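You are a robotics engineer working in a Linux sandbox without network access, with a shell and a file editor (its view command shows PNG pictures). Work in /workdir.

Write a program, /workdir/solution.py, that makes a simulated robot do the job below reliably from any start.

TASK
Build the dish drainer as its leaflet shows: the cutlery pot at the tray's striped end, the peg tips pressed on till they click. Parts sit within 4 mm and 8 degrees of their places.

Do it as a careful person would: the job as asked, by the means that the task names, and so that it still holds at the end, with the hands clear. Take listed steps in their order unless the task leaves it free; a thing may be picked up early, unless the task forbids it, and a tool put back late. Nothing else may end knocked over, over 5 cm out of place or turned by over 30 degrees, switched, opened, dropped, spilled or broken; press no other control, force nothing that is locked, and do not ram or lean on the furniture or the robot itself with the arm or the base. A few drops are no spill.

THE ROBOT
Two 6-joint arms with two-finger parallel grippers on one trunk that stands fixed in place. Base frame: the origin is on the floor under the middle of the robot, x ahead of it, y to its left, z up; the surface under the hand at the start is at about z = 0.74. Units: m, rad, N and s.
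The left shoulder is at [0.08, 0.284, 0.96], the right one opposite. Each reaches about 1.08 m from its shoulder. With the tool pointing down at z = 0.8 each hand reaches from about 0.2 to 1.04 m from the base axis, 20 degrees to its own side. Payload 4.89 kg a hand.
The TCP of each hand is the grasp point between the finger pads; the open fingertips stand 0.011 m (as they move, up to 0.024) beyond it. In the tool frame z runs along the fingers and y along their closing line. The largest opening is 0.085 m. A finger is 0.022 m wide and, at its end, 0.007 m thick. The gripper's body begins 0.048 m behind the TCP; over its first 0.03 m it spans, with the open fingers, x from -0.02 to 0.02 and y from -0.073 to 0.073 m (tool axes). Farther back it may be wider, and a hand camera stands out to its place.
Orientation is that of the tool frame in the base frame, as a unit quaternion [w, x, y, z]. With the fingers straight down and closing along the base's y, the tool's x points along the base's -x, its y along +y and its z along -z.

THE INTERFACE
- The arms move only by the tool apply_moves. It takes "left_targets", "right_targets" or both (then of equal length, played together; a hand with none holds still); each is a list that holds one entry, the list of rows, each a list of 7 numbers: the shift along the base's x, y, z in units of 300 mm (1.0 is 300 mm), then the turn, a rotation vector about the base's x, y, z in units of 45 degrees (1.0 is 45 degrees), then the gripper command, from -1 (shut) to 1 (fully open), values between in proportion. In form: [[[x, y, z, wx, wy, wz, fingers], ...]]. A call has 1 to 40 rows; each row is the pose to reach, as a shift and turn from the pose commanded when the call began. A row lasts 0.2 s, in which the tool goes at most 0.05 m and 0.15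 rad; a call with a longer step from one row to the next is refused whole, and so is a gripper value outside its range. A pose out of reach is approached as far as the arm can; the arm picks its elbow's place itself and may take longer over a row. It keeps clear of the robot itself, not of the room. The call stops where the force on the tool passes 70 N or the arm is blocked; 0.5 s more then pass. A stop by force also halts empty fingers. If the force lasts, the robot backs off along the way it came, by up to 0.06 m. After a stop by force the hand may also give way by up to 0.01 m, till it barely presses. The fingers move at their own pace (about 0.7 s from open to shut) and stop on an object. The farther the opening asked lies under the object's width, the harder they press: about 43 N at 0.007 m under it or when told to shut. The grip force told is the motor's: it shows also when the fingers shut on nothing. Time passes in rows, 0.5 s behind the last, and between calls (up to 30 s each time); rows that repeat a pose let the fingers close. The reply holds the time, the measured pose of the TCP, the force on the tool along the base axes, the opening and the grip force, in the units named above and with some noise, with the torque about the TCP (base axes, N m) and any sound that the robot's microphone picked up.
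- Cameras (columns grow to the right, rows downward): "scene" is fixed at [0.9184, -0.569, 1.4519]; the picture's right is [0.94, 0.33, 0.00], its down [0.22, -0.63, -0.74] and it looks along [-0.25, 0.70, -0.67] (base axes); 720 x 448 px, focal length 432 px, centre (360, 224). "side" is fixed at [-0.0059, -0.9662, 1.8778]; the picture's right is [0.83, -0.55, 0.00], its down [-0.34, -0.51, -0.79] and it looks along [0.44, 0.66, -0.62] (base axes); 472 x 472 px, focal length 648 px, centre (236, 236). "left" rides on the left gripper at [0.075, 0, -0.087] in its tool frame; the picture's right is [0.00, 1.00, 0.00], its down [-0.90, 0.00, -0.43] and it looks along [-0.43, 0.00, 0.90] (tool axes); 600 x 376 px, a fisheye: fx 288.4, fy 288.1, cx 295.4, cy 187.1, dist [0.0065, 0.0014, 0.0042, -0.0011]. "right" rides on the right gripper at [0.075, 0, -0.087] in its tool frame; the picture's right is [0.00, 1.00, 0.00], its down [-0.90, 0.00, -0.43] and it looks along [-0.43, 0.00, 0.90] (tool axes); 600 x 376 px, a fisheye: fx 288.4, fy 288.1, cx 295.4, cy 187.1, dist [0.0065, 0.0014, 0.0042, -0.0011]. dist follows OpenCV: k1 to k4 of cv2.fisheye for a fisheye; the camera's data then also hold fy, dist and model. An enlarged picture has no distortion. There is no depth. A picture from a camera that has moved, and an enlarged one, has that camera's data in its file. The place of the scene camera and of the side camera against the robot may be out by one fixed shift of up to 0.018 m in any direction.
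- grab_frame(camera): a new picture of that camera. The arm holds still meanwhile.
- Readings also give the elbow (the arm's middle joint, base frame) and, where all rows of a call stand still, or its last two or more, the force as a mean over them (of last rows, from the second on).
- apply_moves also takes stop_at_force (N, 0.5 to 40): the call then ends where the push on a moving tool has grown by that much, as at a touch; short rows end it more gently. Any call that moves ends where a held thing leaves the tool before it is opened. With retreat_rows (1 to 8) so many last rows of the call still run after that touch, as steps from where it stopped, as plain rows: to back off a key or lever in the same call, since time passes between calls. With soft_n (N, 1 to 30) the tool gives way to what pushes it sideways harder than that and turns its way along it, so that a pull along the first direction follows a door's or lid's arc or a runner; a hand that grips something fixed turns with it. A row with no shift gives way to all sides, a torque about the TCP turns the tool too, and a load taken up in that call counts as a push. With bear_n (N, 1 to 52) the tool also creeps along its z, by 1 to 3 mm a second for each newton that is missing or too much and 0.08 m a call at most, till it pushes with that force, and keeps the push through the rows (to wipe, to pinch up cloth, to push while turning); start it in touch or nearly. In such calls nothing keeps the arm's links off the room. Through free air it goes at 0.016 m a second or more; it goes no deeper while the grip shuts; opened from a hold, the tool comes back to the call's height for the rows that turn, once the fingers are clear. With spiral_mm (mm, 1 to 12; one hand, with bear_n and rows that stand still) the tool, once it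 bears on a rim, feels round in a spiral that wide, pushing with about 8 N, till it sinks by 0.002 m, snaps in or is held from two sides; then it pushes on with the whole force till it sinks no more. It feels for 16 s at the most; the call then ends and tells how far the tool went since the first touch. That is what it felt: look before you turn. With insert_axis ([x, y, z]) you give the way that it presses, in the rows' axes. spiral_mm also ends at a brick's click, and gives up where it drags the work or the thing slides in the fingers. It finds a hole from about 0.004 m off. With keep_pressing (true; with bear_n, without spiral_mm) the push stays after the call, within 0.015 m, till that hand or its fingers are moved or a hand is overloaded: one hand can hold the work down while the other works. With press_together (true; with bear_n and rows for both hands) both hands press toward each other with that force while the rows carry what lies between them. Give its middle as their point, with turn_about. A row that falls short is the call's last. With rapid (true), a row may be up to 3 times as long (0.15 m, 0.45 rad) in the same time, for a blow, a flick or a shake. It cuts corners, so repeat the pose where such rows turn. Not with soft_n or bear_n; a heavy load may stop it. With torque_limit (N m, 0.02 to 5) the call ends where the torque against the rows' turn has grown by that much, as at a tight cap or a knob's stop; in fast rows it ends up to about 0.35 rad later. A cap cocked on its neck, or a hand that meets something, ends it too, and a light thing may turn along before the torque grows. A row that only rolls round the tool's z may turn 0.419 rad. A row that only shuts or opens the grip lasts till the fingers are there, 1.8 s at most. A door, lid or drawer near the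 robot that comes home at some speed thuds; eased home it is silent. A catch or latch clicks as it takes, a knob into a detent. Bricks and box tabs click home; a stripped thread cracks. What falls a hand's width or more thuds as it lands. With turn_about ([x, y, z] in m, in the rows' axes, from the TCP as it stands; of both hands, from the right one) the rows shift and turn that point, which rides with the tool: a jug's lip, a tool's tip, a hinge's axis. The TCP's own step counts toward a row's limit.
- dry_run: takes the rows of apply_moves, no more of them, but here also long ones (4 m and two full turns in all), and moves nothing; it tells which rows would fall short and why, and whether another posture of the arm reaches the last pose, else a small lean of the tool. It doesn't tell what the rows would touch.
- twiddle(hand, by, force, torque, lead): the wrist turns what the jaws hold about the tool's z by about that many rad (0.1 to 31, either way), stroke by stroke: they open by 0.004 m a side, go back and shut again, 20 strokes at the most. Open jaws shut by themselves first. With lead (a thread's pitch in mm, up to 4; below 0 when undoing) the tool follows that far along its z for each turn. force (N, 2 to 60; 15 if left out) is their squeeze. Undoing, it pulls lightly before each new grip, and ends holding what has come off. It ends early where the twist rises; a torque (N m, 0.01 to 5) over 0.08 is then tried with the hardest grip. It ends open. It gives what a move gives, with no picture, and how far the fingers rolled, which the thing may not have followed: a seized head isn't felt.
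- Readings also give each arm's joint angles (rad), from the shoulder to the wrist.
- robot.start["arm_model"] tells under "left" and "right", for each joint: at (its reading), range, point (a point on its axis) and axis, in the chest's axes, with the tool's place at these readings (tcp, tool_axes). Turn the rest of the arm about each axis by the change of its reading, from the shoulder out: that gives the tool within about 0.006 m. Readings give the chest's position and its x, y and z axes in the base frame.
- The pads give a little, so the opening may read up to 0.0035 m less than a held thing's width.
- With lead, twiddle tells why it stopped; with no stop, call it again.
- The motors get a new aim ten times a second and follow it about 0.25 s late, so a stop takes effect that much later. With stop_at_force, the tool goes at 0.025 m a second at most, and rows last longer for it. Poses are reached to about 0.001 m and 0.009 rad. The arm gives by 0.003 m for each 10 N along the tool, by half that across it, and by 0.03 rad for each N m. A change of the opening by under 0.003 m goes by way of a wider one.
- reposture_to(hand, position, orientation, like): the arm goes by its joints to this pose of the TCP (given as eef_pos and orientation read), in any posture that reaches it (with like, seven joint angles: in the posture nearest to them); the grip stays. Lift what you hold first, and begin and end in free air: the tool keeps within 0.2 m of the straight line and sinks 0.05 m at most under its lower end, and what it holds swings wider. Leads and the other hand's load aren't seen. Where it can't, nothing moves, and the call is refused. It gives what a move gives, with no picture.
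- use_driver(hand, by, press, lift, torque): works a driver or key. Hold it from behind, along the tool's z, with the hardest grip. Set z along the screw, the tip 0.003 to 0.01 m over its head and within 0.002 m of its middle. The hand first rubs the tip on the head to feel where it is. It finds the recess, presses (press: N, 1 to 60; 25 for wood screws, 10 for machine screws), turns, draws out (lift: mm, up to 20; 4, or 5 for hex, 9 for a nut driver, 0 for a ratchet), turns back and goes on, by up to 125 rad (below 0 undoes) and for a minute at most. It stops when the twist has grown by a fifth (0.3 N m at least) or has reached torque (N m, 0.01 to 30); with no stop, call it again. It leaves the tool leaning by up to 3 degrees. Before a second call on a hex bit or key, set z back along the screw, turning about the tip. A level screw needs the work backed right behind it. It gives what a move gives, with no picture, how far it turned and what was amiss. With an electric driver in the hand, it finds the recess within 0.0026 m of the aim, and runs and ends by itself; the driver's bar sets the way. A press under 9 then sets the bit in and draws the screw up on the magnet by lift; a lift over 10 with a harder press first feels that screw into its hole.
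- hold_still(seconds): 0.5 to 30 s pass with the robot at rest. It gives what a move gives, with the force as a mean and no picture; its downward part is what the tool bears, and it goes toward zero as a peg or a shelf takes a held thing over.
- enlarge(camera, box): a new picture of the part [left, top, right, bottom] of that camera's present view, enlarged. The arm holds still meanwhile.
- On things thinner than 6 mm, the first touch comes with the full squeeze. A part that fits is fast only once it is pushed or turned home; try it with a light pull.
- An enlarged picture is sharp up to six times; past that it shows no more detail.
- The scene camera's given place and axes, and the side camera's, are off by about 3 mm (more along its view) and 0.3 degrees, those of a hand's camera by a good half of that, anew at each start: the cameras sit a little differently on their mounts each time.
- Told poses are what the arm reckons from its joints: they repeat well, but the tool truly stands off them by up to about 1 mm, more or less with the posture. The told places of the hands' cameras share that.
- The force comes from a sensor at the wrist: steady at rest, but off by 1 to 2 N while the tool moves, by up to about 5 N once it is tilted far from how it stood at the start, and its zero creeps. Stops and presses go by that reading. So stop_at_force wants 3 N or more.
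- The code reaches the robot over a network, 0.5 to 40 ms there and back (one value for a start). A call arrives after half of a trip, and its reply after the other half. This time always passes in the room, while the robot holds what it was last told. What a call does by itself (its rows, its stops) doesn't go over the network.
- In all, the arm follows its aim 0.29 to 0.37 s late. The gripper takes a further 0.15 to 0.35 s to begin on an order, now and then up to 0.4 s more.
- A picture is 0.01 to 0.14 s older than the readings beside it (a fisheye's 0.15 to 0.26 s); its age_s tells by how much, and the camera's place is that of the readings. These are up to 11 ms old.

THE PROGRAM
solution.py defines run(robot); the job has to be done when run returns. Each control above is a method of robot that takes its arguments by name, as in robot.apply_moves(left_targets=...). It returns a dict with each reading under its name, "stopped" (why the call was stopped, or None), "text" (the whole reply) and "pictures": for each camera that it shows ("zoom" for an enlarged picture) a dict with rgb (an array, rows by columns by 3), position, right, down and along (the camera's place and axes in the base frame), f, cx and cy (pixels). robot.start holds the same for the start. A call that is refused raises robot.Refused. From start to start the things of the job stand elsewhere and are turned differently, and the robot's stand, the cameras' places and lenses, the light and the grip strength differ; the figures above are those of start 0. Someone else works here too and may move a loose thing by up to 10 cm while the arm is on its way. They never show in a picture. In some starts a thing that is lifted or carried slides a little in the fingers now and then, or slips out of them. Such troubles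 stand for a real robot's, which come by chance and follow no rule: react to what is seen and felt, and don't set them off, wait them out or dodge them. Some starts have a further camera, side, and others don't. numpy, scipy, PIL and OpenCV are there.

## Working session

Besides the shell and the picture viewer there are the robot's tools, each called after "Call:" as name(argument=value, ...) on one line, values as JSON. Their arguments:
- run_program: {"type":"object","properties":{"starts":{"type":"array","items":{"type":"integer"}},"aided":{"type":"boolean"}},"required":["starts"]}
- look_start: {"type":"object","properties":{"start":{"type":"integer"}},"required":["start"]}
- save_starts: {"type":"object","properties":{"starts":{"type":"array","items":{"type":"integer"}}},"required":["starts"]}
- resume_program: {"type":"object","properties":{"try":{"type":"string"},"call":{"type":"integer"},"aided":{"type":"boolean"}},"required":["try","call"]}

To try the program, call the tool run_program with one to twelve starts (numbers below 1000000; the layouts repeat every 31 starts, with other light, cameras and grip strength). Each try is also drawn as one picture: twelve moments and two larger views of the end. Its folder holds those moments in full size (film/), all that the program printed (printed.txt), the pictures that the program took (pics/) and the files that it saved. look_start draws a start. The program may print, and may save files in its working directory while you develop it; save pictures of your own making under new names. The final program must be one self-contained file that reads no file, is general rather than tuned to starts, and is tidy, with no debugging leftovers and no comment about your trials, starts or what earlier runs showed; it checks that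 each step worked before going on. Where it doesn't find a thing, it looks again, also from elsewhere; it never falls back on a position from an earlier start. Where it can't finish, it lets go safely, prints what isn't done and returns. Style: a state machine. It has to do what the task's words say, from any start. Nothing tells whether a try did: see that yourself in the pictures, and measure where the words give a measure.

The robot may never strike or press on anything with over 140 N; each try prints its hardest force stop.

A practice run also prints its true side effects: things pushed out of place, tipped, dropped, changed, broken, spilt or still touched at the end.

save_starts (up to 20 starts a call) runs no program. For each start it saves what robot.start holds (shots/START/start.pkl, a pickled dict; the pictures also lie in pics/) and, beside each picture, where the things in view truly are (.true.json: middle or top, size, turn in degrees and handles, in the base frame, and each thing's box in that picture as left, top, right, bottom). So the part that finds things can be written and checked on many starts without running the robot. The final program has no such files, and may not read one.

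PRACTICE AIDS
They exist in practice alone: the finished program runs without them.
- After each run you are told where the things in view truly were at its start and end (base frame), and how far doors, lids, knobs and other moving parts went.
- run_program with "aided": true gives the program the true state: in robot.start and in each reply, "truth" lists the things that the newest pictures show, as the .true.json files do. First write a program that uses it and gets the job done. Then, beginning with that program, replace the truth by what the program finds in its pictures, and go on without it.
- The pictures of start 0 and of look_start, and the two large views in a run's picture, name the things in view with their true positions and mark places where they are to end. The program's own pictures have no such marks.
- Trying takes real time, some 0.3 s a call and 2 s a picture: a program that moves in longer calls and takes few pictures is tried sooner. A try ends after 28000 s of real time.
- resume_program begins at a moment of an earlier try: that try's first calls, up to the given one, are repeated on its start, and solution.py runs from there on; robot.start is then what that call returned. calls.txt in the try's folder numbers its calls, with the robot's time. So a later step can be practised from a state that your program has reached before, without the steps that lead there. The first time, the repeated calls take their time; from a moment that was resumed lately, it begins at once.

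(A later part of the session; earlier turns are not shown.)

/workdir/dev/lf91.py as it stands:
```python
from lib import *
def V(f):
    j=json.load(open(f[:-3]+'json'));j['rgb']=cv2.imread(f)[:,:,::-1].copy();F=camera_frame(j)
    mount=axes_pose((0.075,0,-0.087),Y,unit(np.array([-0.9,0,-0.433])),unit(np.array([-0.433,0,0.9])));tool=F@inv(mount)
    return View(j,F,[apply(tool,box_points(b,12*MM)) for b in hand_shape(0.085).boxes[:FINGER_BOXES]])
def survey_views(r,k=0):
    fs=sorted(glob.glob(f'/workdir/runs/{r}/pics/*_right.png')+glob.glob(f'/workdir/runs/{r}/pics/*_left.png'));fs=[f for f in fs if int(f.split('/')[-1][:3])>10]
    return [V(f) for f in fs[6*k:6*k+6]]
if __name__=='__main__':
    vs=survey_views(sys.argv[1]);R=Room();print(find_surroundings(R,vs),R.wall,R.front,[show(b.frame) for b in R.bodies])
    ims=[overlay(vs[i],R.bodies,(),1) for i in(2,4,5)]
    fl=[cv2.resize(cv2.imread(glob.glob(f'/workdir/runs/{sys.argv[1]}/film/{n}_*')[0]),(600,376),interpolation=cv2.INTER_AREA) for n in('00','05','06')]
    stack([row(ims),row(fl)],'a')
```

Call:
run_program(starts=[91,101,102,103,104,105,106,107,108,109,110,111], aided=false)

```text
start 91: the program ran to its end; ended at 660 s after 386 calls; force stops 0; side effects: none; picture: runs/021_start91/film.png
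truly, at the start (base frame, m): enamel drainer tray middle [0.636, 0.074, 0.747], turned -91.0 degrees; notched bearer middle [0.719, 0.398, 0.754], turned -84.0 degrees; drilled rail middle [0.655, 0.261, 0.753], turned -1.0 degrees; notched bearer middle [0.487, 0.45, 0.754], turned 101.0 degrees; drilled rail middle [0.719, 0.316, 0.753], turned 3.0 degrees; short peg middle [0.552, -0.158, 0.784], turned -90.0 degrees; short peg middle [0.552, -0.206, 0.784], turned -90.0 degrees; short peg middle [0.602, -0.158, 0.784], turned -90.0 degrees; short peg middle [0.602, -0.206, 0.784], turned -90.0 degrees; short peg middle [0.652, -0.158, 0.784], turned -90.0 degrees; short peg middle [0.652, -0.206, 0.784], turned -90.0 degrees; long peg middle [0.702, -0.158, 0.806], turned -90.0 degrees; long peg middle [0.702, -0.206, 0.806], turned -90.0 degrees; cutlery pot middle [0.697, -0.318, 0.782], turned -174.0 degrees; pot divider middle [0.757, -0.182, 0.793], turned -90.0 degrees; peg tip middle [0.572, -0.298, 0.749], turned 159.0 degrees
truly, at the end (base frame, m): enamel drainer tray middle [0.596, 0.054, 0.747], turned -90.0 degrees; notched bearer middle [0.596, -0.051, 0.758], turned -90.0 degrees; drilled rail middle [0.547, 0.054, 0.769], turned -90.0 degrees; notched bearer middle [0.597, 0.159, 0.758], turned 90.0 degrees; drilled rail middle [0.646, 0.054, 0.769], turned -90.0 degrees; short peg middle [0.547, 0.084, 0.806], turned -61.0 degrees; short peg middle [0.646, 0.084, 0.806], turned -60.0 degrees; short peg middle [0.547, 0.129, 0.806], turned -60.0 degrees; short peg middle [0.647, 0.129, 0.806], turned -75.0 degrees; short peg middle [0.548, 0.174, 0.806], turned -61.0 degrees; short peg middle [0.646, 0.174, 0.806], turned -75.0 degrees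; long peg middle [0.546, 0.009, 0.828], turned -75.0 degrees; long peg middle [0.646, 0.009, 0.828], turned -60.0 degrees; cutlery pot middle [0.595, -0.022, 0.824], turned -90.0 degrees; pot divider middle [0.596, -0.038, 0.837], turned -90.0 degrees; peg tip middle [0.646, 0.009, 0.889], turned -171.0 degrees
The drainer is built.

start 101: the program ran to its end; ended at 635 s after 386 calls; force stops 0; side effects: none; picture: runs/021_start101/film.png
truly, at the start (base frame, m): enamel drainer tray middle [0.726, 0.088, 0.747], turned 21.0 degrees; notched bearer middle [0.554, 0.453, 0.754], turned 147.0 degrees; drilled rail middle [0.711, 0.318, 0.753], turned 180.0 degrees; notched bearer middle [0.896, 0.533, 0.754], turned -88.0 degrees; drilled rail middle [0.801, 0.374, 0.753], turned 1.0 degrees; short peg middle [0.652, -0.108, 0.784], turned -90.0 degrees; short peg middle [0.652, -0.156, 0.784], turned -90.0 degrees; short peg middle [0.702, -0.108, 0.784], turned -90.0 degrees; short peg middle [0.702, -0.156, 0.784], turned -90.0 degrees; short peg middle [0.752, -0.108, 0.784], turned -90.0 degrees; short peg middle [0.752, -0.156, 0.784], turned -90.0 degrees; long peg middle [0.802, -0.108, 0.806], turned -90.0 degrees; long peg middle [0.802, -0.156, 0.806], turned -90.0 degrees; cutlery pot middle [0.984, -0.214, 0.782], turned 51.0 degrees; pot divider middle [0.857, -0.132, 0.793], turned -90.0 degrees; peg tip middle [0.592, -0.09, 0.749], turned -140.0 degrees
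truly, at the end (base frame, m): enamel drainer tray middle [0.627, 0.076, 0.747], turned 21.0 degrees; notched bearer middle [0.529, 0.038, 0.758], turned 21.0 degrees; drilled rail middle [0.645, 0.029, 0.769], turned 21.0 degrees; notched bearer middle [0.725, 0.113, 0.758], turned -159.0 degrees; drilled rail middle [0.609, 0.122, 0.769], turned 21.0 degrees; short peg middle [0.617, 0.018, 0.806], turned -75.0 degrees; short peg middle [0.581, 0.11, 0.806], turned -75.0 degrees; short peg middle [0.575, 0.001, 0.806], turned -75.0 degrees; short peg middle [0.539, 0.094, 0.806], turned -75.0 degrees; short peg middle [0.533, -0.014, 0.806], turned -75.0 degrees; short peg middle [0.496, 0.078, 0.806], turned -75.0 degrees; long peg middle [0.687, 0.045, 0.828], turned -75.0 degrees; long peg middle [0.65, 0.138, 0.828], turned -75.0 degrees; cutlery pot middle [0.697, 0.103, 0.824], turned 21.0 degrees; pot divider middle [0.714, 0.109, 0.837], turned -159.0 degrees; peg tip middle [0.687, 0.045, 0.889], turned -126.0 degrees
The drainer is built.

start 102: the program ran to its end; ended at 743 s after 452 calls; force stops 0; side effects: none; picture: runs/021_start102/film.png
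truly, at the start (base frame, m): enamel drainer tray middle [0.811, 0.089, 0.747], turned 172.0 degrees; notched bearer middle [0.808, 0.397, 0.754], turned 88.0 degrees; drilled rail middle [0.842, 0.341, 0.753], turned -4.0 degrees; notched bearer middle [1.028, 0.484, 0.754], turned 75.0 degrees; drilled rail middle [0.784, 0.57, 0.753], turned 169.0 degrees; short peg middle [0.752, -0.108, 0.784], turned -90.0 degrees; short peg middle [0.752, -0.156, 0.784], turned -90.0 degrees; short peg middle [0.802, -0.108, 0.784], turned -90.0 degrees; short peg middle [0.802, -0.156, 0.784], turned -90.0 degrees; short peg middle [0.852, -0.108, 0.784], turned -90.0 degrees; short peg middle [0.852, -0.156, 0.784], turned -90.0 degrees; long peg middle [0.902, -0.108, 0.806], turned -90.0 degrees; long peg middle [0.902, -0.156, 0.806], turned -90.0 degrees; cutlery pot middle [0.891, -0.259, 0.782], turned 150.0 degrees; pot divider middle [0.957, -0.132, 0.793], turned -90.0 degrees; peg tip middle [0.664, -0.165, 0.749], turned 66.0 degrees
truly, at the end (base frame, m): enamel drainer tray middle [0.616, 0.054, 0.747], turned 173.0 degrees; notched bearer middle [0.72, 0.041, 0.758], turned -7.0 degrees; drilled rail middle [0.622, 0.104, 0.769], turned 173.0 degrees; notched bearer middle [0.511, 0.068, 0.758], turned -7.0 degrees; drilled rail middle [0.609, 0.005, 0.769], turned 173.0 degrees; short peg middle [0.651, 0.101, 0.806], turned -75.0 degrees; short peg middle [0.639, 0.001, 0.806], turned -75.0 degrees; short peg middle [0.696, 0.095, 0.806], turned -75.0 degrees; short peg middle [0.683, -0.004, 0.806], turned -75.0 degrees; short peg middle [0.741, 0.089, 0.806], turned -75.0 degrees; short peg middle [0.728, -0.01, 0.806], turned -91.0 degrees;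 long peg middle [0.577, 0.11, 0.828], turned -75.0 degrees; long peg middle [0.564, 0.01, 0.828], turned -75.0 degrees; cutlery pot middle [0.54, 0.064, 0.824], turned 173.0 degrees; pot divider middle [0.525, 0.065, 0.837], turned -7.0 degrees; peg tip middle [0.577, 0.11, 0.889], turned 81.0 degrees
Setback in approach: the tray is not where it should be.
The drainer is built.

start 103: the program ran to its end; ended at 663 s after 387 calls; force stops 0; side effects: none; picture: runs/021_start103/film.png
truly, at the start (base frame, m): enamel drainer tray middle [0.884, 0.05, 0.747], turned -96.0 degrees; notched bearer middle [0.952, 0.415, 0.754], turned -90.0 degrees; drilled rail middle [0.706, 0.255, 0.753], turned -3.0 degrees; notched bearer middle [0.681, 0.491, 0.754], turned -122.0 degrees; drilled rail middle [0.868, 0.34, 0.753], turned 3.0 degrees; short peg middle [0.752, -0.158, 0.784], turned -90.0 degrees; short peg middle [0.752, -0.206, 0.784], turned -90.0 degrees; short peg middle [0.802, -0.158, 0.784], turned -90.0 degrees; short peg middle [0.802, -0.206, 0.784], turned -90.0 degrees; short peg middle [0.852, -0.158, 0.784], turned -90.0 degrees; short peg middle [0.852, -0.206, 0.784], turned -90.0 degrees; long peg middle [0.902, -0.158, 0.806], turned -90.0 degrees; long peg middle [0.902, -0.206, 0.806], turned -90.0 degrees; cutlery pot middle [0.842, -0.33, 0.782], turned -1.0 degrees; pot divider middle [0.957, -0.182, 0.793], turned -90.0 degrees; peg tip middle [0.652, -0.236, 0.749], turned -26.0 degrees
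truly, at the end (base frame, m): enamel drainer tray middle [0.626, 0.03, 0.747], turned -95.0 degrees; notched bearer middle [0.617, -0.074, 0.758], turned 85.0 degrees; drilled rail middle [0.577, 0.036, 0.769], turned -95.0 degrees; notched bearer middle [0.636, 0.136, 0.758], turned 85.0 degrees; drilled rail middle [0.676, 0.027, 0.769], turned -95.0 degrees; short peg middle [0.58, 0.065, 0.806], turned -75.0 degrees; short peg middle [0.679, 0.056, 0.806], turned -59.0 degrees; short peg middle [0.584, 0.11, 0.806], turned -75.0 degrees; short peg middle [0.683, 0.102, 0.806], turned -60.0 degrees; short peg middle [0.588, 0.156, 0.806], turned -60.0 degrees; short peg middle [0.687, 0.147, 0.806], turned -60.0 degrees; long peg middle [0.574, -0.009, 0.828], turned -76.0 degrees; long peg middle [0.673, -0.018, 0.828], turned -61.0 degrees; cutlery pot middle [0.621, -0.044, 0.824], turned -95.0 degrees; pot divider middle [0.619, -0.061, 0.837], turned -95.0 degrees; peg tip middle [0.574, -0.009, 0.889], turned 3.0 degrees
The drainer is built.

start 104: the program ran to its end; ended at 677 s after 386 calls; force stops 0; side effects: none; picture: runs/021_start104/film.png
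truly, at the start (base frame, m): enamel drainer tray middle [0.732, 0.156, 0.747], turned -137.0 degrees; notched bearer middle [0.676, 0.533, 0.754], turned 76.0 degrees; drilled rail middle [0.741, 0.371, 0.753], turned 6.0 degrees; notched bearer middle [0.771, 0.647, 0.754], turned -100.0 degrees; drilled rail middle [0.689, 0.451, 0.753], turned -171.0 degrees; short peg middle [0.652, -0.058, 0.784], turned -90.0 degrees; short peg middle [0.652, -0.106, 0.784], turned -90.0 degrees; short peg middle [0.702, -0.058, 0.784], turned -90.0 degrees; short peg middle [0.702, -0.106, 0.784], turned -90.0 degrees; short peg middle [0.752, -0.058, 0.784], turned -90.0 degrees; short peg middle [0.752, -0.106, 0.784], turned -90.0 degrees; long peg middle [0.802, -0.058, 0.806], turned -90.0 degrees; long peg middle [0.802, -0.106, 0.806], turned -90.0 degrees; cutlery pot middle [0.875, -0.205, 0.782], turned -79.0 degrees; pot divider middle [0.857, -0.082, 0.793], turned -90.0 degrees; peg tip middle [0.593, -0.146, 0.749], turned 139.0 degrees
truly, at the end (base frame, m): enamel drainer tray middle [0.533, 0.114, 0.747], turned -138.0 degrees; notched bearer middle [0.612, 0.184, 0.758], turned 43.0 degrees; drilled rail middle [0.5, 0.149, 0.769], turned -138.0 degrees; notched bearer middle [0.456, 0.042, 0.758], turned -138.0 degrees; drilled rail middle [0.568, 0.076, 0.769], turned -137.0 degrees; short peg middle [0.522, 0.169, 0.806], turned -60.0 degrees; short peg middle [0.59, 0.096, 0.806], turned -75.0 degrees; short peg middle [0.555, 0.2, 0.806], turned -60.0 degrees; short peg middle [0.623, 0.127, 0.806], turned -74.0 degrees; short peg middle [0.589, 0.23, 0.806], turned -60.0 degrees; short peg middle [0.656, 0.157, 0.806], turned -75.0 degrees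; long peg middle [0.467, 0.118, 0.828], turned -60.0 degrees; long peg middle [0.535, 0.046, 0.828], turned -74.0 degrees; cutlery pot middle [0.479, 0.061, 0.824], turned -137.0 degrees; pot divider middle [0.467, 0.051, 0.837], turned -137.0 degrees; peg tip middle [0.467, 0.118, 0.889], turned 169.0 degrees
The drainer is built.

start 105: the program ran to its end; ended at 707 s after 406 calls; force stops 0; side effects: none; picture: runs/021_start105/film.png
truly, at the start (base frame, m): enamel drainer tray middle [0.79, 0.078, 0.747], turned -158.0 degrees; notched bearer middle [0.678, 0.389, 0.754], turned -85.0 degrees; drilled rail middle [0.849, 0.276, 0.753], turned 6.0 degrees; notched bearer middle [0.821, 0.46, 0.754], turned -90.0 degrees; drilled rail middle [0.833, 0.342, 0.753], turned 180.0 degrees; short peg middle [0.702, -0.158, 0.784], turned -90.0 degrees; short peg middle [0.702, -0.206, 0.784], turned -90.0 degrees; short peg middle [0.752, -0.158, 0.784], turned -90.0 degrees; short peg middle [0.752, -0.206, 0.784], turned -90.0 degrees; short peg middle [0.802, -0.158, 0.784], turned -90.0 degrees; short peg middle [0.802, -0.206, 0.784], turned -90.0 degrees; long peg middle [0.852, -0.158, 0.806], turned -90.0 degrees; long peg middle [0.852, -0.206, 0.806], turned -90.0 degrees; cutlery pot middle [0.802, -0.306, 0.782], turned 130.0 degrees; pot divider middle [0.907, -0.182, 0.793], turned -90.0 degrees; peg tip middle [0.535, -0.216, 0.749], turned -55.0 degrees
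truly, at the end (base frame, m): enamel drainer tray middle [0.63, -0.001, 0.747], turned -157.0 degrees; notched bearer middle [0.728, 0.039, 0.758], turned -157.0 degrees; drilled rail middle [0.612, 0.045, 0.769], turned -157.0 degrees; notched bearer middle [0.534, -0.042, 0.758], turned -157.0 degrees; drilled rail middle [0.65, -0.047, 0.769], turned -157.0 degrees; short peg middle [0.639, 0.057, 0.806], turned -75.0 degrees; short peg middle [0.677, -0.035, 0.806], turned -75.0 degrees; short peg middle [0.681, 0.074, 0.806], turned -75.0 degrees; short peg middle [0.719, -0.018, 0.806], turned -75.0 degrees; short peg middle [0.723, 0.091, 0.806], turned -75.0 degrees; short peg middle [0.76, -0.001, 0.806], turned -75.0 degrees; long peg middle [0.571, 0.028, 0.828], turned -75.0 degrees; long peg middle [0.608, -0.064, 0.828], turned -75.0 degrees; cutlery pot middle [0.562, -0.03, 0.824], turned -158.0 degrees; pot divider middle [0.546, -0.036, 0.837], turned -158.0 degrees; peg tip middle [0.571, 0.028, 0.889], turned 3.0 degrees
Setback in approach: the tip is not where it should be.
The drainer is built.

start 106: the program ran to its end; ended at 631 s after 383 calls; force stops 0; side effects: none; picture: runs/021_start106/film.png
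truly, at the start (base frame, m): enamel drainer tray middle [0.674, 0.063, 0.747], turned 32.0 degrees; notched bearer middle [0.649, 0.44, 0.754], turned -70.0 degrees; drilled rail middle [0.766, 0.266, 0.753], turned -3.0 degrees; notched bearer middle [0.849, 0.457, 0.754], turned 175.0 degrees; drilled rail middle [0.772, 0.32, 0.753], turned 0.0 degrees; short peg middle [0.652, -0.158, 0.784], turned -90.0 degrees; short peg middle [0.652, -0.206, 0.784], turned -90.0 degrees; short peg middle [0.702, -0.158, 0.784], turned -90.0 degrees; short peg middle [0.702, -0.206, 0.784], turned -90.0 degrees; short peg middle [0.752, -0.158, 0.784], turned -90.0 degrees; short peg middle [0.752, -0.206, 0.784], turned -90.0 degrees; long peg middle [0.802, -0.158, 0.806], turned -90.0 degrees; long peg middle [0.802, -0.206, 0.806], turned -90.0 degrees; cutlery pot middle [0.811, -0.338, 0.782], turned 94.0 degrees; pot divider middle [0.857, -0.182, 0.793], turned -90.0 degrees; peg tip middle [0.566, -0.173, 0.749], turned 5.0 degrees
truly, at the end (base frame, m): enamel drainer tray middle [0.654, 0.032, 0.747], turned 32.0 degrees; notched bearer middle [0.565, -0.022, 0.758], turned -148.0 degrees; drilled rail middle [0.681, -0.01, 0.769], turned 32.0 degrees; notched bearer middle [0.744, 0.088, 0.758], turned 32.0 degrees; drilled rail middle [0.629, 0.076, 0.769], turned 31.0 degrees; short peg middle [0.656, -0.026, 0.806], turned -75.0 degrees; short peg middle [0.603, 0.06, 0.806], turned -75.0 degrees; short peg middle [0.617, -0.049, 0.806], turned -90.0 degrees; short peg middle [0.565, 0.036, 0.806], turned -60.0 degrees; short peg middle [0.579, -0.073, 0.806], turned -90.0 degrees; short peg middle [0.526, 0.013, 0.806], turned -47.0 degrees; long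 peg middle [0.719, 0.014, 0.828], turned -75.0 degrees; long peg middle [0.667, 0.099, 0.828], turned -61.0 degrees; cutlery pot middle [0.719, 0.073, 0.824], turned 31.0 degrees; pot divider middle [0.734, 0.081, 0.837], turned -149.0 degrees; peg tip middle [0.719, 0.014, 0.889], turned 19.0 degrees
The drainer is built.

start 107: the program ran to its end; ended at 708 s after 409 calls; force stops 0; side effects: none; picture: runs/021_start107/film.png
truly, at the start (base frame, m): enamel drainer tray middle [0.78, 0.035, 0.747], turned -171.0 degrees; notched bearer middle [0.852, 0.392, 0.754], turned -91.0 degrees; drilled rail middle [0.764, 0.229, 0.753], turned 6.0 degrees; notched bearer middle [0.871, 0.462, 0.754], turned 85.0 degrees; drilled rail middle [0.867, 0.323, 0.753], turned 171.0 degrees; short peg middle [0.752, -0.158, 0.784], turned -90.0 degrees; short peg middle [0.752, -0.206, 0.784], turned -90.0 degrees; short peg middle [0.802, -0.158, 0.784], turned -90.0 degrees; short peg middle [0.802, -0.206, 0.784], turned -90.0 degrees; short peg middle [0.852, -0.158, 0.784], turned -90.0 degrees; short peg middle [0.852, -0.206, 0.784], turned -90.0 degrees; long peg middle [0.902, -0.158, 0.806], turned -90.0 degrees; long peg middle [0.902, -0.206, 0.806], turned -90.0 degrees; cutlery pot middle [0.869, -0.321, 0.782], turned -73.0 degrees; pot divider middle [0.957, -0.182, 0.793], turned -90.0 degrees; peg tip middle [0.706, -0.238, 0.749], turned -173.0 degrees
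truly, at the end (base frame, m): enamel drainer tray middle [0.641, -0.015, 0.747], turned -171.0 degrees; notched bearer middle [0.745, 0.001, 0.758], turned -171.0 degrees; drilled rail middle [0.634, 0.034, 0.769], turned -170.0 degrees; notched bearer middle [0.538, -0.034, 0.758], turned 9.0 degrees; drilled rail middle [0.649, -0.066, 0.769], turned -170.0 degrees; short peg middle [0.664, 0.039, 0.806], turned -74.0 degrees; short peg middle [0.678, -0.061, 0.806], turned -75.0 degrees; short peg middle [0.708, 0.046, 0.806], turned -75.0 degrees; short peg middle [0.723, -0.053, 0.806], turned -75.0 degrees; short peg middle [0.752, 0.054, 0.806], turned -75.0 degrees; short peg middle [0.767, -0.045, 0.806], turned -75.0 degrees; long peg middle [0.59, 0.027, 0.828], turned -75.0 degrees; long peg middle [0.605, -0.074, 0.828], turned -74.0 degrees; cutlery pot middle [0.567, -0.028, 0.824], turned -172.0 degrees; pot divider middle [0.551, -0.03, 0.837], turned 8.0 degrees; peg tip middle [0.59, 0.027, 0.889], turned -142.0 degrees
Setback in approach: the rail is not where it should be.
The drainer is built.

start 108: the program ran to its end; ended at 768 s after 435 calls; force stops 0; side effects: none; picture: runs/021_start108/film.png
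truly, at the start (base frame, m): enamel drainer tray middle [0.785, 0.051, 0.747], turned -96.0 degrees; notched bearer middle [0.557, 0.223, 0.754], turned 74.0 degrees; drilled rail middle [0.537, 0.022, 0.753], turned -135.0 degrees; notched bearer middle [0.762, 0.471, 0.754], turned -66.0 degrees; drilled rail middle [0.657, 0.359, 0.753], turned -9.0 degrees; short peg middle [0.652, -0.158, 0.784], turned -90.0 degrees; short peg middle [0.652, -0.206, 0.784], turned -90.0 degrees; short peg middle [0.702, -0.158, 0.784], turned -90.0 degrees; short peg middle [0.702, -0.206, 0.784], turned -90.0 degrees; short peg middle [0.752, -0.158, 0.784], turned -90.0 degrees; short peg middle [0.752, -0.206, 0.784], turned -90.0 degrees; long peg middle [0.802, -0.158, 0.806], turned -90.0 degrees; long peg middle [0.802, -0.206, 0.806], turned -90.0 degrees; cutlery pot middle [0.807, -0.308, 0.782], turned 73.0 degrees; pot divider middle [0.857, -0.182, 0.793], turned -90.0 degrees; peg tip middle [0.581, -0.176, 0.749], turned 57.0 degrees
truly, at the end (base frame, m): enamel drainer tray middle [0.587, 0.052, 0.747], turned -95.0 degrees; notched bearer middle [0.597, 0.157, 0.758], turned 85.0 degrees; drilled rail middle [0.539, 0.056, 0.769], turned -95.0 degrees; notched bearer middle [0.58, -0.052, 0.758], turned -95.0 degrees; drilled rail middle [0.638, 0.048, 0.769], turned -95.0 degrees; short peg middle [0.541, 0.086, 0.806], turned -75.0 degrees; short peg middle [0.64, 0.077, 0.806], turned -73.0 degrees; short peg middle [0.546, 0.131, 0.806], turned -60.0 degrees; short peg middle [0.644, 0.122, 0.806], turned -60.0 degrees; short peg middle [0.549, 0.176, 0.806], turned -60.0 degrees; short peg middle [0.648, 0.167, 0.806], turned -60.0 degrees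; long peg middle [0.535, 0.011, 0.828], turned -73.0 degrees; long peg middle [0.635, 0.003, 0.828], turned -60.0 degrees; cutlery pot middle [0.583, -0.023, 0.824], turned -95.0 degrees; pot divider middle [0.582, -0.04, 0.837], turned -95.0 degrees; peg tip middle [0.535, 0.011, 0.889], turned 72.0 degrees
Setback in carry: the tip does not show in the hand.
Setback in carry: the tip does not show in the hand.
Setback in carry: the tip does not show in the hand.
Setback in carry: the tip does not show in the hand.
Setback in carry: the tip does not show in the hand.
Setback in carry: the tip does not show in the hand.
Setback in carry: the tip does not show in the hand.
The drainer is built.

start 109: the program ran to its end; ended at 629 s after 384 calls; force stops 0; side effects: none; picture: runs/021_start109/film.png
truly, at the start (base frame, m): enamel drainer tray middle [0.68, 0.13, 0.747], turned -161.0 degrees; notched bearer middle [0.782, 0.509, 0.754], turned -82.0 degrees; drilled rail middle [0.687, 0.361, 0.753], turned -1.0 degrees; notched bearer middle [0.587, 0.536, 0.754], turned 136.0 degrees; drilled rail middle [0.674, 0.305, 0.753], turned -2.0 degrees; short peg middle [0.652, -0.058, 0.784], turned -90.0 degrees; short peg middle [0.652, -0.106, 0.784], turned -90.0 degrees; short peg middle [0.702, -0.058, 0.784], turned -90.0 degrees; short peg middle [0.702, -0.106, 0.784], turned -90.0 degrees; short peg middle [0.752, -0.058, 0.784], turned -90.0 degrees; short peg middle [0.752, -0.106, 0.784], turned -90.0 degrees; long peg middle [0.802, -0.058, 0.806], turned -90.0 degrees; long peg middle [0.802, -0.106, 0.806], turned -90.0 degrees; cutlery pot middle [0.731, -0.226, 0.782], turned 113.0 degrees; pot divider middle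 [0.857, -0.082, 0.793], turned -90.0 degrees; peg tip middle [0.509, -0.052, 0.749], turned -158.0 degrees
truly, at the end (base frame, m): enamel drainer tray middle [0.539, 0.1, 0.747], turned -160.0 degrees; notched bearer middle [0.44, 0.065, 0.758], turned -160.0 degrees; drilled rail middle [0.556, 0.053, 0.769], turned -160.0 degrees; notched bearer middle [0.638, 0.136, 0.758], turned 20.0 degrees; drilled rail middle [0.522, 0.147, 0.769], turned -160.0 degrees; short peg middle [0.55, 0.157, 0.806], turned -60.0 degrees; short peg middle [0.584, 0.064, 0.806], turned -75.0 degrees; short peg middle [0.593, 0.173, 0.806], turned -58.0 degrees; short peg middle [0.627, 0.079, 0.806], turned -75.0 degrees; short peg middle [0.635, 0.187, 0.806], turned -75.0 degrees; short peg middle [0.669, 0.095, 0.806], turned -75.0 degrees; long peg middle [0.48, 0.132, 0.828], turned -58.0 degrees; long peg middle [0.513, 0.038, 0.828], turned -76.0 degrees; cutlery pot middle [0.468, 0.075, 0.824], turned -160.0 degrees; pot divider middle [0.452, 0.07, 0.837], turned -160.0 degrees; peg tip middle [0.48, 0.132, 0.889], turned -173.0 degrees
The drainer is built.

start 110: the program ran to its end; ended at 665 s after 386 calls; force stops 0; side effects: none; picture: runs/021_start110/film.png
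truly, at the start (base frame, m): enamel drainer tray middle [0.881, 0.032, 0.747], turned -143.0 degrees; notched bearer middle [0.749, 0.439, 0.754], turned 106.0 degrees; drilled rail middle [0.871, 0.239, 0.753], turned 0.0 degrees; notched bearer middle [0.762, 0.522, 0.754], turned 84.0 degrees; drilled rail middle [0.797, 0.328, 0.753], turned 173.0 degrees; short peg middle [0.752, -0.158, 0.784], turned -90.0 degrees; short peg middle [0.752, -0.206, 0.784], turned -90.0 degrees; short peg middle [0.802, -0.158, 0.784], turned -90.0 degrees; short peg middle [0.802, -0.206, 0.784], turned -90.0 degrees; short peg middle [0.852, -0.158, 0.784], turned -90.0 degrees; short peg middle [0.852, -0.206, 0.784], turned -90.0 degrees; long peg middle [0.902, -0.158, 0.806], turned -90.0 degrees; long peg middle [0.902, -0.206, 0.806], turned -90.0 degrees; cutlery pot middle [0.93, -0.319, 0.782], turned 1.0 degrees; pot divider middle [0.957, -0.182, 0.793], turned -90.0 degrees; peg tip middle [0.621, -0.104, 0.749], turned -58.0 degrees
truly, at the end (base frame, m): enamel drainer tray middle [0.742, 0.032, 0.747], turned -143.0 degrees; notched bearer middle [0.827, 0.095, 0.758], turned -143.0 degrees; drilled rail middle [0.772, -0.008, 0.769], turned -143.0 degrees; notched bearer middle [0.659, -0.031, 0.758], turned 36.0 degrees; drilled rail middle [0.713, 0.072, 0.769], turned -143.0 degrees; short peg middle [0.737, 0.09, 0.806], turned -75.0 degrees; short peg middle [0.797, 0.01, 0.806], turned -74.0 degrees; short peg middle [0.773, 0.117, 0.806], turned -75.0 degrees; short peg middle [0.832, 0.037, 0.806], turned -75.0 degrees; short peg middle [0.81, 0.144, 0.806], turned -75.0 degrees; short peg middle [0.868, 0.064, 0.806], turned -60.0 degrees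; long peg middle [0.678, 0.045, 0.828], turned -75.0 degrees; long peg middle [0.736, -0.035, 0.828], turned -75.0 degrees; cutlery pot middle [0.682, -0.012, 0.824], turned -144.0 degrees; pot divider middle [0.669, -0.022, 0.837], turned -144.0 degrees; peg tip middle [0.678, 0.045, 0.889], turned -58.0 degrees
The drainer is built.

start 111: the program ran to its end; ended at 758 s after 432 calls; force stops 0; side effects: none; picture: runs/021_start111/film.png
truly, at the start (base frame, m): enamel drainer tray middle [0.804, 0.112, 0.747], turned -21.0 degrees; notched bearer middle [0.922, 0.475, 0.754], turned -94.0 degrees; drilled rail middle [0.76, 0.371, 0.753], turned -6.0 degrees; notched bearer middle [0.71, 0.55, 0.754], turned 53.0 degrees; drilled rail middle [0.784, 0.302, 0.753], turned 176.0 degrees; short peg middle [0.702, -0.058, 0.784], turned -90.0 degrees; short peg middle [0.702, -0.106, 0.784], turned -90.0 degrees; short peg middle [0.752, -0.058, 0.784], turned -90.0 degrees; short peg middle [0.752, -0.106, 0.784], turned -90.0 degrees; short peg middle [0.802, -0.058, 0.784], turned -90.0 degrees; short peg middle [0.802, -0.106, 0.784], turned -90.0 degrees; long peg middle [0.852, -0.058, 0.806], turned -90.0 degrees; long peg middle [0.852, -0.106, 0.806], turned -90.0 degrees; cutlery pot middle [0.939, -0.199, 0.782], turned -111.0 degrees; pot divider middle [0.907, -0.082, 0.793], turned -90.0 degrees; peg tip middle [0.598, -0.104, 0.749], turned 59.0 degrees
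truly, at the end (base frame, m): enamel drainer tray middle [0.625, 0.11, 0.747], turned -22.0 degrees; notched bearer middle [0.723, 0.071, 0.758], turned -22.0 degrees; drilled rail middle [0.607, 0.063, 0.769], turned -22.0 degrees; notched bearer middle [0.528, 0.148, 0.758], turned 158.0 degrees; drilled rail middle [0.645, 0.156, 0.769], turned -21.0 degrees; short peg middle [0.579, 0.073, 0.806], turned -75.0 degrees; short peg middle [0.617, 0.167, 0.806], turned -75.0 degrees; short peg middle [0.538, 0.09, 0.806], turned -75.0 degrees; short peg middle [0.575, 0.184, 0.806], turned -60.0 degrees; short peg middle [0.496, 0.107, 0.806], turned -61.0 degrees; short peg middle [0.533, 0.2, 0.806], turned -59.0 degrees; long peg middle [0.649, 0.046, 0.828], turned -75.0 degrees; long peg middle [0.686, 0.14, 0.828], turned -75.0 degrees; cutlery pot middle [0.697, 0.082, 0.824], turned -22.0 degrees; pot divider middle [0.713, 0.076, 0.837], turned 158.0 degrees; peg tip middle [0.65, 0.046, 0.889], turned 74.0 degrees
Setback in carry: the bearer has slipped out of the fingers.
The drainer is built.
```

```bash
cd /workdir; md5sum solution.py dev/bak/final_021.py; wc -l solution.py; ls; ls -d */021* */*021* 2>/dev/null | head -30; cat dev/mont.py; cat dev/stand.py | head -60
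```

```text
2a073bbda1115d2be3164224f507b036  solution.py
2a073bbda1115d2be3164224f507b036  dev/bak/final_021.py
2049 solution.py
build.sh
dev
log.txt
pics
runs
shots
solution.py
src
start0
view
runs/021_start101
runs/021_start101
runs/021_start102
runs/021_start102
runs/021_start103
runs/021_start103
runs/021_start104
runs/021_start104
runs/021_start105
runs/021_start105
runs/021_start106
runs/021_start106
runs/021_start107
runs/021_start107
runs/021_start108
runs/021_start108
runs/021_start109
runs/021_start109
runs/021_start110
runs/021_start110
runs/021_start111
runs/021_start111
runs/021_start91
runs/021_start91
# mont.py RUN height cols n1 n2 ... (numbers of pics, or fNN for film frames)
import sys,glob,cv2,numpy as np
r=sys.argv[1];H=int(sys.argv[2]);C=int(sys.argv[3]);ims=[]
for a in sys.argv[4:]:
    if ':' in a:r,a=a.split(':')
    f=glob.glob(f'/workdir/runs/{r}/film/{a[1:]}_*.png' if a[0]=='f' else f'/workdir/runs/{r}/pics/{int(a):03d}_*.png')[0]
    im=cv2.imread(f);im=cv2.resize(im,(int(im.shape[1]*H/im.shape[0]),H),interpolation=cv2.INTER_AREA);cv2.putText(im,r[-3:]+' '+f.split('/')[-1][:-4],(40,18),0,0.55,(255,0,255),2);ims.append(im)
R=[np.hstack(ims[i:i+C]) for i in range(0,len(ims),C)];W=max(x.shape[1] for x in R)
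cv2.imwrite('/workdir/view/a.png',np.vstack([np.pad(x,((0,0),(0,W-x.shape[1]),(0,0))) for x in R]))
# did the leaflet stand move between the first and the last film frames?
from lf91 import *
out=[]
for d in sorted((d for p in sys.argv[1:] for d in glob.glob(f'/workdir/runs/{p}_start*')),key=lambda d:int(d.split('start')[1])):
    r=d.split('/')[-1];R=Room();find_surroundings(R,survey_views(r));j=json.load(open(sorted(glob.glob(d+'/pics/*scene.json'))[0]))
    fs=sorted(glob.glob(d+'/film/*.png'));G=[cv2.GaussianBlur(cv2.imread(f,0).astype(np.float32),(0,0),0.8) for f in fs];k=G[0].shape[1]/(2*j['cx'])
    P=np.array([(145*t,y,266*t) for t in np.linspace(.05,.95,60) for y in np.linspace(-200,200,80)])*MM;u,v=project(j,apply(inv(camera_frame(j))@R.bodies[0].frame,P))
    S=[cv2.remap(g-cv2.GaussianBlur(g,(0,0),3),np.float32(u*k)[None],np.float32(v*k)[None],1)[0] for g in G]
    out.append('%s:%.2f'%(r.split('start')[1],max(np.corrcoef(a,b)[0,1] for a in S[:2] for b in S[-2:])))
    pickle.dump((R.wall,R.front,[b.frame for b in R.bodies]),open('/workdir/dev/room_%d.pkl'%(int(r.split('start')[1])%31),'wb'))
print(*out)
```

```bash
cd /workdir/dev; export OMP_NUM_THREADS=1; python stand.py 021; for s in 102 105 107 108 111; do echo == $s; cat ../runs/021_start$s/printed.txt; ls ../runs/021_start$s; ls ../runs/021_start$s/pics | grep png | wc -l; done
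```

```text
91:1.00 101:0.91 102:1.00 103:1.00 104:1.00 105:1.00 106:1.00 107:1.00 108:1.00 109:1.00 110:1.00 111:1.00
== 102
Setback in approach: the tray is not where it should be.
The drainer is built.
calls.txt
film
film.png
pics
printed.txt
solution.py
164
== 105
Setback in approach: the tip is not where it should be.
The drainer is built.
calls.txt
film
film.png
pics
printed.txt
solution.py
149
== 107
Setback in approach: the rail is not where it should be.
The drainer is built.
calls.txt
film
film.png
pics
printed.txt
solution.py
149
== 108
Setback in carry: the tip does not show in the hand.
Setback in carry: the tip does not show in the hand.
Setback in carry: the tip does not show in the hand.
Setback in carry: the tip does not show in the hand.
Setback in carry: the tip does not show in the hand.
Setback in carry: the tip does not show in the hand.
Setback in carry: the tip does not show in the hand.
The drainer is built.
calls.txt
film
film.png
pics
printed.txt
solution.py
163
== 111
Setback in carry: the bearer has slipped out of the fingers.
The drainer is built.
calls.txt
film
film.png
pics
printed.txt
solution.py
154
```

```bash
cd /workdir; wc -l src/*; grep -n "does not show in the hand" -r src
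```

```text
   106 src/10_geometry.py
   376 src/20_shapes.py
   260 src/30_vision.py
   187 src/40_arms.py
   350 src/50_room.py
   223 src/60_finding.py
   535 src/70_job.py
    93 src/90_debug.py
  2130 total
src/70_job.py:379:            raise Setback("the %s does not show in the hand" % seat.shape.name)
```

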